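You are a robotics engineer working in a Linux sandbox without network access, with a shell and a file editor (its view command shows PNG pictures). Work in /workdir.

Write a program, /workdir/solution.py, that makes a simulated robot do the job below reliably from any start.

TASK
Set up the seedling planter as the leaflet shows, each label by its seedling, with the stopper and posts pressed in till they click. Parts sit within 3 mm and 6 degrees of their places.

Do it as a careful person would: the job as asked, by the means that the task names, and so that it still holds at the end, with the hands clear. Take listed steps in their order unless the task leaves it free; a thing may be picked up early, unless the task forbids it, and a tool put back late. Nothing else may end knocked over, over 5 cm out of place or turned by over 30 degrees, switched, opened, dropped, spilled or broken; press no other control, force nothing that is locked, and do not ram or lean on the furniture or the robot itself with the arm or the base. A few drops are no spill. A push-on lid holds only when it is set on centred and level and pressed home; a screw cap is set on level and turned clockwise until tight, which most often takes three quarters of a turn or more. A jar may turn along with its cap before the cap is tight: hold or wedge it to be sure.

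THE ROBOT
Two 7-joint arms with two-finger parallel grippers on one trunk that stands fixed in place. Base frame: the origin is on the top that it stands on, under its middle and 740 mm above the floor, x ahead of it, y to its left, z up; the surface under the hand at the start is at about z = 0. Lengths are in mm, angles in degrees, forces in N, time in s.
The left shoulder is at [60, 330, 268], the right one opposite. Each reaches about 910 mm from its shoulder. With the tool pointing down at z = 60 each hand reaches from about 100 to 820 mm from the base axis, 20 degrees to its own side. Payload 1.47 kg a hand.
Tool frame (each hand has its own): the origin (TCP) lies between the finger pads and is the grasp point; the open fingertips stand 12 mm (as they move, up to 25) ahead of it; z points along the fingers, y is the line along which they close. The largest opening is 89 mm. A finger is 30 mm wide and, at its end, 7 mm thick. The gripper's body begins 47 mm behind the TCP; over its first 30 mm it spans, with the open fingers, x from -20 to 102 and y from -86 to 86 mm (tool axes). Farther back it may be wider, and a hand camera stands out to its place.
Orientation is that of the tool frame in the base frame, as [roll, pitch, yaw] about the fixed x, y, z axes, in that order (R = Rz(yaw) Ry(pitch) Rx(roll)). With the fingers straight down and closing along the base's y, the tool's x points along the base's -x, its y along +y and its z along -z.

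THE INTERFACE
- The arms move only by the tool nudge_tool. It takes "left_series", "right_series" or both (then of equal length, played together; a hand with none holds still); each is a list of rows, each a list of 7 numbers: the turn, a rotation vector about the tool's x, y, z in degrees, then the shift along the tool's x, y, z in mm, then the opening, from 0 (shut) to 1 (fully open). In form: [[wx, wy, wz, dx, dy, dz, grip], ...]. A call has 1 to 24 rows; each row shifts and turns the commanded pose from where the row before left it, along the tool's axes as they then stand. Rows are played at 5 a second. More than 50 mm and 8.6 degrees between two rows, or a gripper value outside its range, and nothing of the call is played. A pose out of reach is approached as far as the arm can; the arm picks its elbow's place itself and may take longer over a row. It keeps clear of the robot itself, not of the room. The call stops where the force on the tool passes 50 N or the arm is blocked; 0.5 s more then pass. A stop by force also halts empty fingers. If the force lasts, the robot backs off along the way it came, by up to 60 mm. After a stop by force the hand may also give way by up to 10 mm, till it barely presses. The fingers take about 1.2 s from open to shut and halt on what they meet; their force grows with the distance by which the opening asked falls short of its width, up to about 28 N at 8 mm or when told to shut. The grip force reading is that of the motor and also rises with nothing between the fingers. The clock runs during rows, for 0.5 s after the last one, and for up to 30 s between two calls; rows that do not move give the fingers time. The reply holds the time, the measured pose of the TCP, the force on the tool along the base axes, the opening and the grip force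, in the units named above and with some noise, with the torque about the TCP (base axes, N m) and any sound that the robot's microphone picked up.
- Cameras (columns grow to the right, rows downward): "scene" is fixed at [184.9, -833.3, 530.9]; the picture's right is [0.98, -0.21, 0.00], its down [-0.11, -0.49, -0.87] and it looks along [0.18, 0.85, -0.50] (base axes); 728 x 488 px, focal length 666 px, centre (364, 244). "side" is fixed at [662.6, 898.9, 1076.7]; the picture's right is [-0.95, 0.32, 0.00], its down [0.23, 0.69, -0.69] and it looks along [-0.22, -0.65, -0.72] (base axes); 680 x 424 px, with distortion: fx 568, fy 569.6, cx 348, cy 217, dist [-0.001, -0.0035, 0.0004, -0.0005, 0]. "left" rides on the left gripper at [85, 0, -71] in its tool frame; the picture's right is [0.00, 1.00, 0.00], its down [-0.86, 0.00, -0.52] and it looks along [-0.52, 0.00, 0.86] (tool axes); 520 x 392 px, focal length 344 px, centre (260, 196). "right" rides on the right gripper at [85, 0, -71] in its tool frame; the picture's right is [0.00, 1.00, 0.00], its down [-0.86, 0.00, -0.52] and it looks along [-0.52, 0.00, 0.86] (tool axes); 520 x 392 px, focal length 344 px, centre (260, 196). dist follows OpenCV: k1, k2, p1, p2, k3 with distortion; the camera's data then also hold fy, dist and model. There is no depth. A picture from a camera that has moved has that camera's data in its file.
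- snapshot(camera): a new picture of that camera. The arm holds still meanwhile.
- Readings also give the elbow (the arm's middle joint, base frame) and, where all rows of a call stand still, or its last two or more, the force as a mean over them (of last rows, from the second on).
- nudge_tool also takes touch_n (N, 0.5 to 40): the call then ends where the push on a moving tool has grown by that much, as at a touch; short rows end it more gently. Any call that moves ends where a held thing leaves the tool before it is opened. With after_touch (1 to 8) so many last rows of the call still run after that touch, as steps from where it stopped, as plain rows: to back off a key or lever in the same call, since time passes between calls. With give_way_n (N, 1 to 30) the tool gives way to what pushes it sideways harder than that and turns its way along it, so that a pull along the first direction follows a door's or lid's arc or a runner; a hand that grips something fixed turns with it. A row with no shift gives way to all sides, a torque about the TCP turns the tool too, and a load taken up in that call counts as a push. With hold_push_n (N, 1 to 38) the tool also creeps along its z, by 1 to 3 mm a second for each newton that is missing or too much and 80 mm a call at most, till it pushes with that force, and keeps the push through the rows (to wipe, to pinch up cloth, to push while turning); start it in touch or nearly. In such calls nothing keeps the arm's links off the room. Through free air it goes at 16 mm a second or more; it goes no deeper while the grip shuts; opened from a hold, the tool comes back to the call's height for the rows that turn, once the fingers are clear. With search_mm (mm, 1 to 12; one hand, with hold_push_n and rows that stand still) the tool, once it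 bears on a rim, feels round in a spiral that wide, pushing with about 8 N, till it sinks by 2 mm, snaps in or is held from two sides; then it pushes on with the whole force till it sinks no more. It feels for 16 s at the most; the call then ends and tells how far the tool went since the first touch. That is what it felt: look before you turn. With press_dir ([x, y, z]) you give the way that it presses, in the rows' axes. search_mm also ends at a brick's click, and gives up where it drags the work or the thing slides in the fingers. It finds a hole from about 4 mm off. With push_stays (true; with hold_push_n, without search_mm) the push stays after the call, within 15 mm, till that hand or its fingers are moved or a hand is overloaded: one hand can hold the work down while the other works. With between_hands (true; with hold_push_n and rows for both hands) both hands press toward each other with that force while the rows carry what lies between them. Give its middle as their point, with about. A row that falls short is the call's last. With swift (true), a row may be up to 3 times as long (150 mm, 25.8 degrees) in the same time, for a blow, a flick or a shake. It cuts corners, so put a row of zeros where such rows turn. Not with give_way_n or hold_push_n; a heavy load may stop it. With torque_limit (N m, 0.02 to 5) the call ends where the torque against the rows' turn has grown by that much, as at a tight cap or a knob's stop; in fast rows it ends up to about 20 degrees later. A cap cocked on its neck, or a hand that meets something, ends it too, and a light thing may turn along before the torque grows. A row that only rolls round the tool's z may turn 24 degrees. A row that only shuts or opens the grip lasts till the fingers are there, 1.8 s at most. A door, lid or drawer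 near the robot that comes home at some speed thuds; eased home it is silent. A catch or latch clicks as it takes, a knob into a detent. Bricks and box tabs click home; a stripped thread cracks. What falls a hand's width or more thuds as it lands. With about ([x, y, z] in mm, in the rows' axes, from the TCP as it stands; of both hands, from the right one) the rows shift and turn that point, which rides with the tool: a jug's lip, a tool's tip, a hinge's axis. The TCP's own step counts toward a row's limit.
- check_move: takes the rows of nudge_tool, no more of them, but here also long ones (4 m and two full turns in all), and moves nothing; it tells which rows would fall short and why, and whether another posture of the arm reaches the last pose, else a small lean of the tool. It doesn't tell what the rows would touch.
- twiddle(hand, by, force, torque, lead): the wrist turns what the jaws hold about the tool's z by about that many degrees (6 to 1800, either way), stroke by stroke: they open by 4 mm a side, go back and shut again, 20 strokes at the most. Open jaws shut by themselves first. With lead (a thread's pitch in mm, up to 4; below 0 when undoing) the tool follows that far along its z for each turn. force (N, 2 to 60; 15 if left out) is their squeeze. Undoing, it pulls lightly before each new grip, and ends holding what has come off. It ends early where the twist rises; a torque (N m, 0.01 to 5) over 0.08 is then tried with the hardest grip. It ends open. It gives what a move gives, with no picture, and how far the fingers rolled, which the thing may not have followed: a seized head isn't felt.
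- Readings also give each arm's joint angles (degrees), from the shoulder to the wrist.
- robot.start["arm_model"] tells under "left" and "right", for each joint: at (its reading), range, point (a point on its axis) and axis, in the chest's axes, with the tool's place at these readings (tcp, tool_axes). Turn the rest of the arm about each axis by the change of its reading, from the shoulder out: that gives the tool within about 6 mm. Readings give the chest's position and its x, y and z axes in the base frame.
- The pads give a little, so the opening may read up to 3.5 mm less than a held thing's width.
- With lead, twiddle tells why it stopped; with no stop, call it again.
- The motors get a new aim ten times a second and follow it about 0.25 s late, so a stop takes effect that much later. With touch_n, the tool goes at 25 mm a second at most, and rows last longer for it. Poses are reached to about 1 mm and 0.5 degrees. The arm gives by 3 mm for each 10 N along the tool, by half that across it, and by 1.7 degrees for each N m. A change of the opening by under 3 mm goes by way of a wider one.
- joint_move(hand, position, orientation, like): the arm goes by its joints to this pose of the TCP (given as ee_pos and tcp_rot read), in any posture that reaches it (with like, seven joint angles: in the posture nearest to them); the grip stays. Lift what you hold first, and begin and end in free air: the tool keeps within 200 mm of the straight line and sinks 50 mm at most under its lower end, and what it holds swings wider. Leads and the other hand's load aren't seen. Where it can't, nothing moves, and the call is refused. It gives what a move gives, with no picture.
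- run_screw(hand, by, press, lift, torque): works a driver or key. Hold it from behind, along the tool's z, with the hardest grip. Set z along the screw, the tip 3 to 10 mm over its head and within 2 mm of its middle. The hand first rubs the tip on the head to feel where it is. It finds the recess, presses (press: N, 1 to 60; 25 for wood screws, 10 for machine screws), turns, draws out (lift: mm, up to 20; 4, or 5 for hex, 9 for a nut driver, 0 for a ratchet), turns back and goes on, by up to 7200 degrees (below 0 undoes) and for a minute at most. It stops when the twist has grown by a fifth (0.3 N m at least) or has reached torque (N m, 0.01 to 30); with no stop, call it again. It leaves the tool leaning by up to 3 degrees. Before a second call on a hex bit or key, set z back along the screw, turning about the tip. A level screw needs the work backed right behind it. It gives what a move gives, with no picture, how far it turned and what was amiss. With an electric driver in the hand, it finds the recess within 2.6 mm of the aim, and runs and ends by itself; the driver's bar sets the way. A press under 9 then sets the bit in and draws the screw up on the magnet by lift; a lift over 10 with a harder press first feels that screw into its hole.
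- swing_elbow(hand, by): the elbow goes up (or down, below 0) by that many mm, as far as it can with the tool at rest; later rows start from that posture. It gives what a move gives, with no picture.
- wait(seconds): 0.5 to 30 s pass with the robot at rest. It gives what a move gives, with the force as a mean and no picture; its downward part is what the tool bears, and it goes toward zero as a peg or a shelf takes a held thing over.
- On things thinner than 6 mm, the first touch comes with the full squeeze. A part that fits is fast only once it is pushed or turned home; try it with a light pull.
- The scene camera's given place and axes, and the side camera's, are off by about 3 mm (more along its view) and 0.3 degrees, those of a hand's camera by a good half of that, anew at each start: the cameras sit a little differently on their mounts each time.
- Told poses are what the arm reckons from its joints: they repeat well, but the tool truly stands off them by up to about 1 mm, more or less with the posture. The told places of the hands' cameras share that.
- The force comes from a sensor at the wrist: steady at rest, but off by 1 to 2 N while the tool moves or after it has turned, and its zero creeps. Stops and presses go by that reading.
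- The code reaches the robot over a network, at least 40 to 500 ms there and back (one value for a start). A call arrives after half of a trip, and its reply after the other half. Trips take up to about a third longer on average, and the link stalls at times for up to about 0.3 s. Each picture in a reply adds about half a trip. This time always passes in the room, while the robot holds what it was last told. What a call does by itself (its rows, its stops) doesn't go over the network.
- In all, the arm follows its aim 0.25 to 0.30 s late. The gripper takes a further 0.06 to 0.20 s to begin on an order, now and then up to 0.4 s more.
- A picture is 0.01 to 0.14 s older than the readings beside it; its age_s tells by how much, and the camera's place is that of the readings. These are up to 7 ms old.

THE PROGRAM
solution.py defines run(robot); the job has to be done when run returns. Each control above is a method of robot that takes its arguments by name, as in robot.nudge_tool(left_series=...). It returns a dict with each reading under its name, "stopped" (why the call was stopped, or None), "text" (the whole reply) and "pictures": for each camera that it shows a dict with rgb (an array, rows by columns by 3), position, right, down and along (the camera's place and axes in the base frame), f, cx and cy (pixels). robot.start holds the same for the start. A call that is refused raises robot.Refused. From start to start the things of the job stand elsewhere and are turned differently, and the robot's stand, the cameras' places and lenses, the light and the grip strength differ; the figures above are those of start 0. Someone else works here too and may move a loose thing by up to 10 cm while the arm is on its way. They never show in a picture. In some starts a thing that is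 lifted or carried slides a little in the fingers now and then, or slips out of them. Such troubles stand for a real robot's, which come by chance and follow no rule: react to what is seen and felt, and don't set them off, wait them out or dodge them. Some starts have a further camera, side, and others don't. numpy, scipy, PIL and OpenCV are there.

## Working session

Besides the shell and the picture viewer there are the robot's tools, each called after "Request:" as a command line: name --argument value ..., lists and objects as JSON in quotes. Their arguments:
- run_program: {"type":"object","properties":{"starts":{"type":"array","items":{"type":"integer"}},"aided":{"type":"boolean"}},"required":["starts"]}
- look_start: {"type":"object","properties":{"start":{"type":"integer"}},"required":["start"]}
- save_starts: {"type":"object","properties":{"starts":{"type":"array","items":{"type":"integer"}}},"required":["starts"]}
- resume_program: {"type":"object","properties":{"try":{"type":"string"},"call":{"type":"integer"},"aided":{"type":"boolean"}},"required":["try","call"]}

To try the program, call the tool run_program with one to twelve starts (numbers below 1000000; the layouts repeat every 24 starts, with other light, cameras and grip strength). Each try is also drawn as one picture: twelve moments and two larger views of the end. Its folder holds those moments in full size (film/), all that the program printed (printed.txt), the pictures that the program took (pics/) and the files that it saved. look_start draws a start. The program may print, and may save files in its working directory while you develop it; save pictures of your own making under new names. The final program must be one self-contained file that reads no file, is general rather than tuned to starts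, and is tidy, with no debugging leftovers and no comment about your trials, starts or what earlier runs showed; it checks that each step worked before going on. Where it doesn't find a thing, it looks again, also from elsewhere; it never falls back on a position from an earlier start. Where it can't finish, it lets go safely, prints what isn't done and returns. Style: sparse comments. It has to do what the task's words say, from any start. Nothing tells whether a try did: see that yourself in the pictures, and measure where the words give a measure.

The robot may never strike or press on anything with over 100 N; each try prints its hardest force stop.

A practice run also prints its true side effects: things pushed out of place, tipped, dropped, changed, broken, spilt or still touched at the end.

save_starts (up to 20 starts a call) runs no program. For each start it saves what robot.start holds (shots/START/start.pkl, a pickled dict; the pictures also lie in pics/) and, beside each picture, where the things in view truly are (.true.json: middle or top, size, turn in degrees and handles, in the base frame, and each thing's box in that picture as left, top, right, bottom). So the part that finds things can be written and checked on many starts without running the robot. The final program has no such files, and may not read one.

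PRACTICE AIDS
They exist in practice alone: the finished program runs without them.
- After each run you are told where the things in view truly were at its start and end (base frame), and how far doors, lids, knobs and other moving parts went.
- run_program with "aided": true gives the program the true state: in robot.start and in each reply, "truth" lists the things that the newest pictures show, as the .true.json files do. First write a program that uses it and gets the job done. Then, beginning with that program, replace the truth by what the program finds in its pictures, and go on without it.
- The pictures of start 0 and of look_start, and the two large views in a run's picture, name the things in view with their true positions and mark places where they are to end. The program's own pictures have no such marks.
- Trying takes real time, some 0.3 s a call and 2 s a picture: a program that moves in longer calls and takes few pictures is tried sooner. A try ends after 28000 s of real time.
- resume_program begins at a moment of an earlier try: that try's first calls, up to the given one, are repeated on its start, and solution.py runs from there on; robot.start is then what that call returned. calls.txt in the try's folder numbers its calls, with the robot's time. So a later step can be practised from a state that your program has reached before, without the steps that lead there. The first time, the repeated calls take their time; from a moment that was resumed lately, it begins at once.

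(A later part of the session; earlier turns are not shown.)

```bash
cd /workdir && wc -l src/*.py && cat src/10_kinematics.py src/20_motion.py
```

```text
  171 src/00_geometry.py
  114 src/10_kinematics.py
  217 src/20_motion.py
  208 src/30_parts.py
  180 src/40_seeing.py
  146 src/50_finding.py
  131 src/55_fallen.py
  165 src/60_planning.py
  221 src/70_scene.py
  273 src/80_job.py
 1826 total
# ---------------------------------------------------------------- the robot's shape

FULL_GAP = 88.7
CAMERA_MOUNT = shift(85, 0, -70.6) @ turn(z=90) @ turn(x=-31.14)
STAND = [cylinder(45, 0, 95), Solid([-75, -28, 85], [58, 28, 130]),
         cylinder(18, 0, 1000).at(shift(z=100) @ turn(y=-14))]
TABLE, WALL = block(3000, 3000, -100, 0), Solid([820, -1000, 0], [1100, 1000, 1000])


def fingertip(gap):
    """How far the fingertips stand ahead of the TCP: the fingers swing on links."""
    return np.sqrt(55 ** 2 - (gap / 2 - 8.9) ** 2) - 30


def finger_solids(gap):
    tip, half = fingertip(gap), gap / 2
    one = [Solid([-15, half, tip - 40], [15, half + 7, tip]),
           Solid([-16.5, half, tip - 42], [16.5, half + 12.5, tip - 9]),
           Solid([-16.5, half, tip - 75], [16.5, half + 19, tip - 38])]
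    return one + [solid.at(turn(z=180)) for solid in one]


def hand_balls(gap):
    """Balls (x, y, z, radius) in the tool frame that outline the hand and its camera."""
    tip, half = fingertip(gap), gap / 2
    across = (-15, -7.5, 0, 7.5, 15)
    finger = np.vstack([grid(across, (half, half + 3.5, half + 7), [tip], [0]),
                        grid((-16, 0, 16), [half + 12.5], (tip - 10, tip - 25), [0]),
                        grid((-16, 16), [half], (tip - 12, tip - 25, tip - 38), [0]),
                        grid((-8, 8), [half + 10], [tip - 46], [9]),
                        grid((-6, 6), [half + 23], [tip - 59], [8]),
                        grid((-6, 6), [43 + 0.385 * gap], [-42 - 0.1 * gap - 0.0019 * gap ** 2], [9])])
    body = np.vstack([grid((-18, 0, 18), (-39, -20, 0, 20, 39), [-61], [14]),
                      grid([0], (-20, 20), (-90, -125), [39]),
                      grid([-44], (-8, 8), (-93, -108), [17]),
                      [[0, 0, -165, 48], [93, 0, -83, 21], [65, 0, -102, 10], [48, 0, -112, 10]]])
    return np.vstack([finger, finger * [1, -1, 1, 1], body])


class Arm:
    """Kinematics of one arm; all methods work on many postures at once."""

    def __init__(self, model, chest):
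        self.rest = np.array(model["at"])
        self.low, self.high = np.array(model["range"]).T
        self.points = apply(chest, model["point"])
        axes = np.array(model["axis"]) @ chest[:3, :3].T
        self.axes = axes / length(axes)[:, None]
        self.cross = np.array([np.cross(np.eye(3), axis) for axis in self.axes])
        tool = shift(*model["tcp"])
        tool[:3, :3] = Rotation.from_matrix(np.array(model["tool_axes"]).T).as_matrix()
        self.tool = chest @ tool
        self.shoulder = self.points[0]
        x, y, z = self.shoulder
        self.column = [cylinder(66, 0, 12, x, y), cylinder(50, 0, z, x, y), block(25, 25, 0, 50, x - 75, y)]
        upper, elbow, wrist, flange = self.points[[2, 3, 4, 6]]
        knee = wrist + self.axes[4] * ((elbow - wrist) @ self.axes[4])
        heel = flange - 97 * self.tool[:3, 2]
        hub = self.shoulder + 70 * self.axes[1] * np.sign(np.cross(UP, wrist - self.shoulder) @ self.axes[1])
        links = [(1, self.shoulder, 85), (1, hub, 70), (2, (self.shoulder + upper) / 2, 65), (2, upper, 60)]
        links += [(3, elbow, 80), *((3, knee + (wrist - knee) * s, 55) for s in (0.2, 0.4, 0.6, 0.8))]
        links += [(4, wrist, 68), (5, heel, 50), (5, (heel + flange) / 2, 45)]
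        self.ball_link, self.ball_centre, self.ball_radius = (np.array(column) for column in zip(*links))

    def links(self, joints):
        angle = np.radians(np.asarray(joints) - self.rest)[..., None, None]
        spin = np.eye(3) + np.sin(angle) * self.cross + (1 - np.cos(angle)) * (self.cross @ self.cross)
        moves = np.zeros(spin.shape[:-2] + (4, 4))
        moves[..., :3, :3] = spin
        moves[..., :3, 3] = self.points - (spin @ self.points[..., None])[..., 0]
        moves[..., 3, 3] = 1
        for i in range(1, 7):
            moves[..., i, :, :] = moves[..., i - 1, :, :] @ moves[..., i, :, :]
        return moves

    def pose(self, joints):
        return self.links(joints)[..., 6, :, :] @ self.tool

    def balls(self, joints):
        moves = self.links(joints)[..., self.ball_link, :, :]
        return (moves[..., :3, :3] @ self.ball_centre[..., None])[..., 0] + moves[..., :3, 3]

    def reach(self, poses, joints, free=np.ones(7), rounds=25):
        """Walks from the given postures to the poses; returns the postures and which arrived."""
        joints = np.array(joints, float)
        for _ in range(rounds):
            moves = self.links(joints)
            now = moves[:, 6] @ self.tool
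            twist = np.radians(turn_of(poses[:, :3, :3] @ now[:, :3, :3].transpose(0, 2, 1)))
            error = np.c_[(poses[:, :3, 3] - now[:, :3, 3]) / 300, twist]
            if length(error).max() < 1e-3:
                break
            axes = (moves[..., :3, :3] @ self.axes[..., None])[..., 0]
            points = (moves[..., :3, :3] @ self.points[..., None])[..., 0] + moves[..., :3, 3]
            slope = np.concatenate([np.cross(axes, now[:, None, :3, 3] - points) / 300, axes], -1) * free[:, None]
            normal = slope.transpose(0, 2, 1) @ slope + 1e-3 * np.eye(6)
            step = np.degrees(slope @ np.linalg.solve(normal, error[..., None]))[..., 0]
            joints += step / np.maximum(1, abs(step).max(1, keepdims=True) / 20)
        return joints, length(error) < 3e-3

    def slack(self, joints):
        return np.minimum(joints - self.low, self.high - joints).min(-1)

    def postures(self, poses, swivels):
        """Elbow-up postures with the third joint at the given angles."""
        offset = poses[:, :2, 3] - 150 * poses[:, :2, 2] - self.shoulder[:2]
        bearing = np.degrees(np.arctan2(offset[:, 1], offset[:, 0]))
        yaw = np.degrees(np.arctan2(poses[:, 0, 1], -poses[:, 1, 1]))
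        sense = np.sign(self.axes[0, 2])
        seeds = np.tile([0.0, -10, 0, 110, 0, 70, 0], (len(poses), 1))
        seeds[:, 0], seeds[:, 2], seeds[:, 6] = sense * bearing - swivels, swivels, sense * wrap(bearing - yaw)
        joints, arrived = self.reach(poses, seeds, np.array([1.0, 1, 0, 1, 1, 1, 1]))
        joints[:, [0, 4, 6]] = wrap(joints[:, [0, 4, 6]])
        return joints, arrived & (self.slack(joints) > 4)
# ---------------------------------------------------------------- moving

TRAVEL_HEIGHTS = 0, 170, 220, 280, 350, 420, 490
SIDESTEPS = (0, 0), (70, 0), (70, 70), (70, -70), (150, 0), (0, 70), (0, -70), (-70, 0)


class Body:
    """The robot's calls, with the latest readings and a count of the clicks heard."""

    def __init__(self, robot):
        self.robot, self.reading, self.clicks = robot, robot.start, 0
        self.hands = right, left = Hand(self, "right", -1), Hand(self, "left", 1)
        left.other, right.other = right, left

    def call(self, control, **arguments):
        self.reading = getattr(self.robot, control)(**arguments)
        self.clicks += bool(re.search(r"heard:.*(snap|click)", self.reading["text"]))
        for hand in self.hands:
            lag = inverse(hand.aim) @ hand.pose
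            if length(place_of(lag)) > 1.3 or length(turn_of(lag)) > 0.6:
                hand.aim = hand.pose
        for hand in self.hands:
            if hand.held and hand.opening < hand.width - min(5, hand.width / 2):
                raise Lost(hand.let_go(), "slipped out")
        return self.reading["stopped"]


class Hand:
    """One arm with its gripper and camera; aim and gap are what it was last told."""

    def __init__(self, body, name, side):
        self.body, self.name, self.side = body, name, side
        self.arm = Arm(body.reading["arm_model"][name], shift(*body.reading["chest position"]))
        self.camera = Camera()
        self.aim, self.gap, self.other = self.pose, self.opening, None
        self.held, self.hold, self.width = None, None, 0.0
        self.parking = pointing_down([70, 720 * side, 440], 88 * side)
        self.parked = self.arm.postures(self.parking[None], np.zeros(1))[0][0]
        self.refused, self.way_back = [], []

    def read(self, name):
        return np.array(self.body.reading[f"{self.name}_{name}"])

    @property
    def pose(self):
        pose = shift(*self.read("ee_pos") - self.camera.table * UP)
        pose[:3, :3] = Rotation.from_euler("xyz", self.read("tcp_rot"), degrees=True).as_matrix()
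        return pose

    @property
    def joints(self):
        return self.read("joint angles")

    @property
    def opening(self):
        return float(self.read("opening").clip(0, FULL_GAP))

    @property
    def downward(self):
        return (-self.aim[2, :3]).tolist()

    def look(self):
        self.body.call("wait", seconds=0.5)
        picture = self.body.robot.snapshot(camera=self.name)["pictures"][self.name]
        return View(picture, self.pose, self.camera, self.opening)

    def play(self, steps, **options):
        """Plays steps (turn and shift in the tool's axes); returns why they stopped, if they did."""
        grip = float(np.clip(self.gap / FULL_GAP, 0, 1))
        for first in range(0, len(steps), 24):
            rows = [[*map(float, step), grip] for step in steps[first:first + 24]]
            for row in rows:
                self.aim = self.aim @ shift(*row[3:6]) @ turn(*row[:3])
            try:
                stopped = self.body.call("nudge_tool", **{self.name + "_series": rows}, **options)
            except self.body.robot.Refused as refusal:
                stopped = str(refusal)
            if stopped:
                self.aim = self.pose
                return stopped
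        return None

    def glide(self, target, stride=30.0, **options):
        spin, way = turn_of(inverse(self.aim) @ target), place_of(target) - place_of(self.aim)
        count = int(max(1, np.ceil(length(way) / stride), np.ceil(length(spin) / 6)))
        return self.play([[*(spin / count), *(way / count @ (self.aim @ turn(*(spin * i / count)))[:3, :3])]
                          for i in range(count)], **options)

    def move(self, target, stride=30.0, **options):
        stopped = self.glide(target, stride, **options)
        if stopped:
            raise Trouble(f"the {self.name} hand was stopped: {stopped}")

    def settle(self, target, way=-UP):
        """Creeps up to a pose along a way, working off the arm's dead band; returns the aim that gives the pose."""
        aim = target
        for left in (8, 6, 4, 2, 0):
            self.move(shift(*-left * way) @ aim, 12)
            self.body.call("wait", seconds=0.5)
            off, twist = place_of(target) - place_of(self.pose), turn_of(inverse(self.pose) @ target)
            off -= way * (off @ way)
            if length(off) < 0.3 and length(twist) < 0.35:
                break
            aim = shift(*0.8 * off) @ aim @ turn(*0.5 * twist)
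        return aim

    def set_gap(self, gap):
        self.gap = gap
        self.play([[0] * 6])

    def grasp(self, thing, width):
        self.set_gap(0)
        if abs(self.opening - width) > min(3.5, width / 2):
            self.set_gap(max(self.opening, width) + 12)
            raise Lost(thing, "is not between the fingers")
        thing.rest_on(self)
        self.held, self.hold, self.width = thing, thing.local, width

    def let_go(self, host=None):
        thing, self.held, self.aim = self.held, None, self.pose
        if thing.host is self:
            thing.rest_on(host)
        self.set_gap(self.opening + 11)
        return thing

    def press(self, force, **manner):
        self.play([[0] * 6] * 6, hold_push_n=force, press_dir=self.downward, **manner or {"give_way_n": 3})
        self.aim = self.pose

    def outline(self, joints, gap=None):
        """Centres and radii of the balls of the arm, the hand and, unless a gap is given, its load."""
        tool = hand_balls(self.opening if gap is None else gap)
        if gap is None and self.held:
            tool = np.vstack([tool, np.pad(apply(self.held.local, self.held.kind.points), ((0, 0), (0, 1)))])
        poses = self.arm.pose(joints)
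        centres = tool[:, :3] @ np.swapaxes(poses[..., :3, :3], -1, -2) + poses[..., None, :3, 3]
        return np.concatenate([self.arm.balls(joints), centres], -2), np.r_[self.arm.ball_radius, tool[:, 3]]

    def self_clearance(self, centres, radii, other_outline):
        """The gap to the wall, the stand, the arm's own foot and upper arm, and (with a margin) the other arm."""
        tool = len(self.arm.ball_radius)
        gap = np.minimum(clearance(centres, radii, [WALL, *STAND, *self.other.arm.column]),
                         clearance(centres[..., tool:, :], radii[tool:], self.arm.column))
        own = length(centres[..., tool:, None, :] - centres[..., None, :4, :]) - radii[tool:, None] - radii[:4]
        theirs, their_radii = other_outline
        apart = length(centres[..., None, :] - theirs) - 1.35 * (radii[:, None] + their_radii)
        apart += 30 * (radii[:, None] + their_radii < 20)
        return np.minimum(gap, np.minimum(own.min((-1, -2)) + 15, apart.min((-1, -2))))

    def room(self, joints, solids):
        """For each posture, the gap to the solids or to the robot itself."""
        centres, radii = self.outline(joints)
        return np.minimum(clearance(centres[..., 3:, :], radii[3:], solids),
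                          self.self_clearance(centres, radii, self.other.outline(self.other.joints)) + 10)

    def posture_for(self, pose, solids):
        swivels = np.array([0.0, -30, 30, -60, 60])
        joints, reached = self.arm.postures(np.array([pose] * len(swivels)), swivels)
        good = np.flatnonzero(reached & (self.room(joints, solids) > 15))
        return joints[good[0]] if len(good) else None

    def raised(self, joints, height, aside):
        pose = self.arm.pose(joints)
        way = *aside, max(height - pose[2, 3], 0)
        if length(way) < 15:
            return []
        lifted, reached = self.arm.reach((shift(*way) @ pose)[None], joints[None])
        return [lifted[0]] if reached[0] and self.arm.slack(lifted[0]) > 1 else []

    def routes(self, goal, solids):
        """Ways through joint space to the goal that keep clear of everything; the lowest first, the tight ones last."""
        start, tight = self.joints, []
        least = self.room(np.array([start, goal]), solids).min()
        wanted = min(25.0, least - 0.2 * abs(least) - 1)
        middle = (start + goal) / 2
        middle[:6] = middle[0] + middle[2], -12, 0, 100, 0, 90
        for aside, detour, height in itertools.product(SIDESTEPS, ([], [middle], self.way_back), TRAVEL_HEIGHTS):
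            stops = [start, *self.raised(start, height, aside), *detour, *self.raised(goal, height, aside), goal]
            legs = [(a, b, abs(b - a)) for a, b in zip(stops, stops[1:])]
            room = min(self.room(np.linspace(a, b, int(span.max() / 3) + 2), solids).min() for a, b, span in legs)
            route = [stop for a, b, span in legs for stop in np.linspace(a, b, int(span[:6].max() / 65) + 2)[1:]]
            if room >= wanted:
                yield route
            elif room > 6:
                tight.append((room, route))
        yield from (route for _, route in sorted(tight, key=lambda way: -way[0]))

    def swing(self, pose, joints):
        with warnings.catch_warnings(record=True):
            angles = Rotation.from_matrix(pose[:3, :3]).as_euler("xyz", degrees=True)
        position = place_of(pose) + self.camera.table * UP
        stopped = self.body.call("joint_move", hand=self.name, position=position.tolist(),
                                 orientation=angles.tolist(), like=joints.tolist())
        self.aim = self.pose
        if stopped:
            raise Trouble(f"the {self.name} arm was stopped on its way: {stopped}")

    def travel(self, pose, solids, joints=None):
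        """Goes through free air to a pose."""
        joints = self.posture_for(pose, solids) if joints is None else joints
        if joints is None:
            raise NoWay(f"the {self.name} hand has no room at {place_of(pose).round()}")
        for skipped in (0, 4, 9):
            route = next(itertools.islice(self.routes(joints, solids), skipped, None), None)
            if route is None:
                break
            self.way_back = [*route[::-1], self.joints]
            with contextlib.suppress(self.body.robot.Refused):
                for stop in route[:-1]:
                    self.swing(self.arm.pose(stop), stop)
                return self.swing(pose, joints)
        self.refused.append(joints)
        raise NoWay(f"the {self.name} arm finds no way to {place_of(pose).round()}")

    def park(self, solids):
        if abs(self.joints - self.parked).max() > 15:
            self.travel(self.parking, solids, self.parked)
```

```bash
cd /workdir && grep -n "FIT 88" runs/020_start141/printed.txt; wc -l runs/020_start141/printed.txt; ls runs/020_start141 runs/020_start141/film
```

```text
351:FIT 88 measure CUP [48] 1.0 [-0.2 -0.1 -0.2] [-0.  -0.  -0.5] 0.7 16
403 runs/020_start141/printed.txt
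runs/020_start141:
calls.txt
film
film.png
log.pkl
pics
printed.txt
solution.py

runs/020_start141/film:
00_0s.png
01_25s.png
02_54s.png
03_77s.png
04_102s.png
05_159s.png
06_208s.png
07_261s.png
08_326s.png
09_405s.png
10_534s.png
11_636s.png
```

```bash
cd /workdir && sed -n 325,403p runs/020_start141/printed.txt | cut -c1-330
```

```text
  # 504.2 wait l []  -> [623.4, 124.4, 343.4] [180.0, -7.8, 120.1] F[-0.6, 0.1, 0.0] T[-0.02, -0.1, 0.0] o88.4/0.1  
PIC 44 left call 266
  # 505.9 nudge r 1x[0. 0. 0. 0. 0. 0.] g89  -> [70.0, -719.8, 439.9] [-180.0, 0.0, -88.2] F[0.4, 0.3, 0.2] T[-0.04, 0.06, 0.01] o88.4/0.0  
  # 509.2 joint l [478.4 616.5 419.9]  -> [479.5, 615.6, 420.4] [-176.1, -1.6, 103.7] F[-0.5, 0.1, 0.1] T[-0.02, -0.08, 0.0] o88.4/0.2 [-29.  13.  -5.  68.  -2. 102.  70.] 
  # 512.5 joint l [ 70.  720.  440.5]  -> [70.6, 720.0, 440.2] [-180.0, -0.2, 88.2] F[-0.2, 0.3, 0.2] T[-0.03, -0.03, 0.01] o88.4/0.1 [-85. -13.  -3.  96.  -1.  97.   0.] 
  # 513.8 nudge l 1x[0. 0. 0. 0. 0. 0.] g89  -> [70.7, 719.9, 440.2] [-180.0, -0.2, 88.2] F[-0.4, 0.3, 0.3] T[-0.04, -0.06, 0.0] o88.4/0.1  
  # 516.8 joint l [458.7 606.4 440.2]  -> [459.3, 606.2, 439.9] [-176.0, 5.1, 122.1] F[-0.2, 0.4, 0.1] T[-0.07, -0.03, 0.01] o88.4/0.1 [-26.  12. -14.  67.   8. 106.  84.] 
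  # 519.8 joint l [567.  100.1 398.5]  -> [567.9, 99.7, 398.7] [-179.9, -7.8, 150.0] F[-0.7, 0.7, -0.2] T[-0.09, -0.09, 0.0] o88.4/0.0 [ 35.  37. -27.  37.  15. 116. 168.] 
  # 521.1 wait l []  -> [568.0, 100.2, 398.7] [-179.8, -7.8, 150.0] F[-0.7, 0.4, -0.1] T[-0.04, -0.09, 0.0] o88.4/0.0  
PIC 45 left call 274
SEARCH 68 net cup [44, 45] 1.68 [645.  35.  27.] 2 83
  # 526.4 nudge l 1x[0. 0. 0. 0. 0. 0.] g89  -> [568.0, 100.2, 398.7] [-179.8, -7.8, 150.0] F[-0.5, 0.6, -0.1] T[-0.08, -0.08, 0.01] o88.4/0.1  
  # 529.0 joint l [622.1  50.4 189.6]  -> [622.4, 50.6, 190.5] [-180.0, -7.8, 150.1] F[-0.8, 0.6, 0.0] T[-0.09, -0.1, 0.01] o88.4/0.2 [ 43.  45. -29.  61.  19.  86. 168.] 
  # 530.3 wait l []  -> [622.4, 50.6, 190.5] [-180.0, -7.8, 150.1] F[-0.7, 0.6, -0.2] T[-0.08, -0.09, 0.01] o88.4/0.0  
PIC 46 left call 278
  # 533.5 joint l [663.3  61.4 189.6]  -> [663.2, 61.1, 190.5] [-179.8, -8.0, 59.9] F[-0.6, 0.0, 0.6] T[-0.02, -0.1, -0.03] o88.4/0.1 [27. 41. -1. 65. -8. 74. 89.] 
  # 534.9 wait l []  -> [663.2, 61.3, 190.4] [-179.8, -8.0, 60.0] F[-0.5, 0.1, 0.6] T[-0.02, -0.06, -0.01] o88.4/0.1  
PIC 47 left call 281
SEARCH 69 net cup [46, 47] 1.49 [645.  35.  25.] 2 83
FIT 70 review LEAFLET [44, 45] 1 [-1.1 -0.4  0.1] [0.  0.  0.1] 0.41 14
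PLAN 87 CUP None
RESCUE left c19 g27 w52 r36 t31
  # 542.2 nudge l 1x[0. 0. 0. 0. 0. 0.] g70  -> [663.2, 61.4, 190.5] [-179.8, -8.0, 60.0] F[-0.6, 0.1, 0.4] T[-0.02, -0.07, -0.02] o70.5/0.1  
  # 544.9 joint l [661.   43.9 156. ]  -> [660.5, 43.4, 155.9] [-172.0, 29.5, 95.3] F[-0.1, 0.0, 0.1] T[0.01, 0.01, -0.01] o70.5/0.0 [16. 40.  1. 76. 34. 64. 94.] 
  # 546.3 wait l []  -> [660.6, 43.6, 155.9] [-172.0, 29.5, 95.3] F[-0.1, 0.2, 0.0] T[-0.01, -0.01, 0.0] o70.5/0.0  
PIC 48 left call 285
FIT 88 measure CUP [48] 1.0 [-0.2 -0.1 -0.2] [-0.  -0.  -0.5] 0.7 16
  # 548.6 nudge l 3x[ 0.1 -0.3  0.2 26.1  0.4 44.9] g70  -> [655.0, 43.0, 104.3] [-172.1, 30.1, 95.3] F[-0.1, 0.0, 0.1] T[0.01, 0.0, -0.01] o70.5/0.0  
  # 550.7 nudge l 6x[-0.  0.  0. 15. -0. 26.] g70 {'touch_n': 5} -> [651.5, 43.7, 74.2] [-172.1, 30.1, 95.3] F[-0.2, 0.1, 0.2] T[0.02, -0.02, 0.02] o70.5/0.0  
  # 552.0 wait l []  -> [651.6, 43.8, 74.6] [-172.1, 30.1, 95.3] F[0.0, 0.1, 0.0] T[-0.01, 0.0, 0.01] o70.5/0.1  
PIC 49 left call 289
FIT 89 measure CUP [49] 1.0 [ 0.  -1.  -0.3] [ 0.  -0.1  0.3] 0.69 24
  # 554.3 nudge l 4x[-0.2  0.  -0.2  7.8 -0.  15.5] g70 {'touch_n': 5} -> [649.5, 41.8, 58.0] [-172.1, 30.1, 95.3] F[0.2, 0.0, 0.0] T[-0.02, 0.03, -0.01] o70.5/0.1  
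  # 556.2 nudge l 5x[-0.   0.   0.   9.  -0.  15.6] g70 {'touch_n': 3} -> [647.5, 41.1, 39.9] [-172.1, 30.1, 95.3] F[0.0, -0.2, 0.0] T[0.01, 0.01, -0.01] o70.5/0.2  
  # 558.5 nudge l 1x[0. 0. 0. 0. 0. 0.] g0  -> [647.3, 41.5, 39.8] [-172.1, 30.0, 95.6] F[0.1, 0.0, 0.3] T[0.01, 0.0, -0.02] o51.6/27.7  
  # 560.4 nudge l 5x[  0.   -0.   -0.  -10.1   0.  -17.3] g0  -> [649.5, 42.9, 59.8] [-172.1, 30.0, 95.6] F[0.1, -0.1, -0.5] T[-0.01, 0.0, -0.01] o51.6/27.5  
  # 562.7 nudge l 7x[  0.1   0.2   0.2 -48.7  -0.2 -83.1] g0  -> [661.0, 42.5, 155.5] [-172.1, 30.0, 95.6] F[-0.1, 0.0, -0.4] T[0.0, -0.01, 0.0] o51.6/27.5  
PLAN 90 CUP right c5 g10 w43 r36 t7 left c7 g0 w52 r6 t0
  # 568.6 joint l [440.9  95.9 155.8]  -> [642.7, 43.6, 157.5] [-172.2, 27.4, 74.8] F[0.1, -0.2, -0.3] T[0.03, 0.0, -0.03] o51.6/27.4 [17. 46. -0. 64. 28. 80. 82.] ['the left wrist leant on something, up to 29 N', 'stops so far: 1', 'stopped (left hand): the arm was blocked; the commanded pose is now the measured one']
Setting the net cup: the left arm was stopped on its way: stopped (left hand): the arm was blocked; the commanded pose is now the measured one.
PLAN 91 CUP right c5 g10 w43 r36 t7 left c7 g0 w52 r6 t0
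  # 574.2 joint l [642.4  43.5 220.5]  -> [639.0, 43.7, 158.4] [-171.1, 27.5, 75.4] F[0.3, 0.0, -0.1] T[0.0, 0.02, -0.03] o51.6/26.9 [17. 46. -0. 64. 28. 80. 83.] ['the left wrist leant on something, up to 40 N', 'hardest press of base, trunk or arm so far: 36 N', 'stops so far: 2', 'stopped (left hand): the arm was blocked (han
Setting the net cup: the left arm was stopped on its way: stopped (left hand): the arm was blocked (hand on something outside); the commanded pose is now the measured one.
PLAN 92 CUP right c5 g10 w43 r36 t7 left c7 g0 w52 r6 t0
  # 579.8 joint l [638.5  43.8 220.5]  -> [633.3, 45.4, 159.7] [-169.2, 27.4, 76.3] F[0.0, -0.1, -0.3] T[0.01, 0.0, 0.0] o51.6/27.5 [17. 46. -0. 63. 28. 82. 84.] ['the left wrist leant on something, up to 45 N', 'hardest press of base, trunk or arm so far: 36 N', 'stops so far: 3', 'stopped (left hand): the arm was blocked (hand
Setting the net cup: the left arm was stopped on its way: stopped (left hand): the arm was blocked (hand on something outside); the commanded pose is now the measured one.
PLAN 93 CUP right c5 g10 w43 r36 t7 left c7 g0 w52 r6 t0
  # 585.4 joint l [633.3  45.7 220.5]  -> [627.5, 46.3, 160.3] [-167.3, 27.3, 77.1] F[0.1, -0.1, -0.4] T[0.01, 0.01, -0.02] o51.6/27.5 [17. 47. -0. 62. 28. 84. 84.] ['the left wrist leant on something, up to 57 N', 'hardest press of base, trunk or arm so far: 49 N', 'stops so far: 4', 'stopped (left hand): the arm was blocked (h
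Setting the net cup: the left arm was stopped on its way: stopped (left hand): the arm was blocked (hand on something outside); the commanded pose is now the measured one.
PLAN 94 CUP right c5 g10 w43 r36 t7 left c7 g0 w52 r6 t0
  # 591.0 joint l [627.   46.5 220.5]  -> [623.4, 45.6, 161.2] [-165.9, 27.2, 77.6] F[-1.3, -0.3, -2.8] T[-0.06, -0.02, 0.04] o51.6/27.2 [17. 47.  0. 62. 28. 86. 85.] ['the left wrist leant on something, up to 39 N', 'hardest press of base, trunk or arm so far: 49 N', 'stops so far: 5', 'stopped (left hand): the arm was blocked 
Setting the net cup: the left arm was stopped on its way: stopped (left hand): the arm was blocked (hand on something outside); the commanded pose is now the measured one.
PLAN 95 CUP right c5 g10 w43 r36 t7 left c7 g0 w52 r6 t0
  # 596.3 joint l [623.   45.5 220.5]  -> [621.3, 46.8, 161.9] [-165.2, 27.3, 78.0] F[-0.1, 0.1, -0.1] T[0.0, -0.03, -0.01] o51.6/27.4 [17. 47.  0. 62. 28. 86. 86.] ['the left wrist leant on something, up to 34 N', 'hardest press of base, trunk or arm so far: 49 N', 'stops so far: 6', 'stopped (left hand): the arm was blocked (h
Setting the net cup: the left arm was stopped on its way: stopped (left hand): the arm was blocked (hand on something outside); the commanded pose is now the measured one.
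PLAN 96 CUP right c5 g10 w43 r36 t7 left c7 g0 w52 r6 t0
  # 602.0 joint l [546.6  59.1 170.4]  -> [615.2, 50.4, 160.6] [-168.2, 25.1, 67.1] F[-0.4, -0.2, -0.8] T[0.02, -0.03, -0.02] o51.6/27.7 [18. 47.  0. 60. 23. 88. 78.] ['the left wrist leant on something, up to 26 N', 'hardest press of base, trunk or arm so far: 49 N', 'stops so far: 7', 'stopped (left hand): the arm was blocked;
Setting the net cup: the left arm was stopped on its way: stopped (left hand): the arm was blocked; the commanded pose is now the measured one.
PLAN 97 CUP right c5 g10 w43 r36 t7 left c7 g0 w52 r6 t0
  # 607.7 joint l [614.8  50.6 220.4]  -> [612.0, 50.9, 161.2] [-167.1, 25.3, 67.7] F[0.7, 0.0, 1.3] T[0.05, -0.02, -0.02] o51.6/27.4 [18. 47.  0. 60. 23. 89. 79.] ['the left wrist leant on something, up to 38 N', 'hardest press of base, trunk or arm so far: 49 N', 'stops so far: 8', 'stopped (left hand): the arm was blocked (ha
Setting the net cup: the left arm was stopped on its way: stopped (left hand): the arm was blocked (hand on something outside); the commanded pose is now the measured one.
PLAN 98 CUP right c5 g10 w43 r36 t7 left c7 g0 w52 r6 t0
  # 613.0 joint l [544.   60.5 171.5]  -> [610.5, 52.7, 161.1] [-167.7, 24.8, 64.7] F[-0.1, -0.2, -0.2] T[0.04, -0.02, -0.01] o51.6/27.1 [18. 47.  0. 60. 22. 90. 77.] ['the left wrist leant on something, up to 14 N', 'hardest press of base, trunk or arm so far: 49 N', 'stops so far: 9', 'stopped (left hand): the arm was blocked;
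Setting the net cup: the left arm was stopped on its way: stopped (left hand): the arm was blocked; the commanded pose is now the measured one.
PLAN 99 CUP right c5 g10 w43 r36 t7 left c7 g0 w52 r6 t0
  # 618.6 joint l [543.4  60.6 171.7]  -> [603.5, 52.4, 160.9] [-171.0, 22.1, 50.2] F[-0.3, -0.2, -0.4] T[0.03, -0.02, -0.02] o51.6/27.6 [20. 47.  1. 60. 17. 90. 66.] ['the left wrist leant on something, up to 14 N', 'hardest press of base, trunk or arm so far: 49 N', 'stops so far: 10', 'stopped (left hand): the arm was blocked
Setting the net cup: the left arm was stopped on its way: stopped (left hand): the arm was blocked; the commanded pose is now the measured one.
PLAN 100 CUP right c5 g10 w43 r36 t7 left c7 g0 w52 r6 t0
  # 623.9 joint l [603.4  52.7 220.4]  -> [599.5, 53.8, 162.6] [-169.9, 22.4, 50.9] F[-0.1, -0.1, 0.0] T[0.02, -0.04, -0.01] o51.6/27.1 [20. 47.  1. 59. 17. 91. 67.] ['the left wrist leant on something, up to 31 N', 'hardest press of base, trunk or arm so far: 49 N', 'stops so far: 11', 'stopped (left hand): the arm was blocked 
Setting the net cup: the left arm was stopped on its way: stopped (left hand): the arm was blocked (hand on something outside); the commanded pose is now the measured one.
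PLAN 101 CUP right c5 g10 w43 r36 t7 left c7 g0 w52 r6 t0
  # 629.2 joint l [599.4  54.2 220.4]  -> [593.4, 55.3, 165.5] [-168.2, 22.9, 51.5] F[-0.1, -0.2, 0.1] T[0.03, -0.04, -0.02] o51.6/27.7 [20. 47.  1. 58. 17. 94. 68.] ['the left wrist leant on something, up to 42 N', 'hardest press of base, trunk or arm so far: 49 N', 'stops so far: 12', 'stopped (left hand): the arm was blocked 
Setting the net cup: the left arm was stopped on its way: stopped (left hand): the arm was blocked (hand on something outside); the commanded pose is now the measured one.
Stopping: the net cup could not be set.
PLAN 102 CUP right c5 g10 w43 r36 t7 left c7 g0 w52 r6 t0
  # 634.5 joint l [593.5  56.3 220.4]  -> [588.8, 56.7, 167.6] [-166.6, 23.4, 51.9] F[0.0, -0.1, 0.0] T[0.01, -0.03, -0.03] o51.6/27.8 [20. 48.  1. 57. 17. 96. 68.] ['the left wrist leant on something, up to 38 N', 'hardest press of base, trunk or arm so far: 49 N', 'stops so far: 13', 'stopped (left hand): the arm was blocked (
  # 636.0 joint l [507.5 587.9 334.9]  -> [588.7, 75.8, 167.3] [-166.0, 23.8, 51.8] F[-0.1, -0.3, 0.1] T[0.02, -0.03, -0.03] o51.6/27.5 [18. 47.  1. 59. 16. 96. 66.] ['the left wrist leant on something, up to 39 N', 'hardest press of base, trunk or arm so far: 49 N', 'stops so far: 14, the hardest at 50 N', 'stopped (left hand):
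Not done: net cup, net cup, basil seedling, radish seedling, squash seedling, basil label, radish label, squash label, post, post, light bar.
                                                                                                                                                                                                                                                                                                                                          
```

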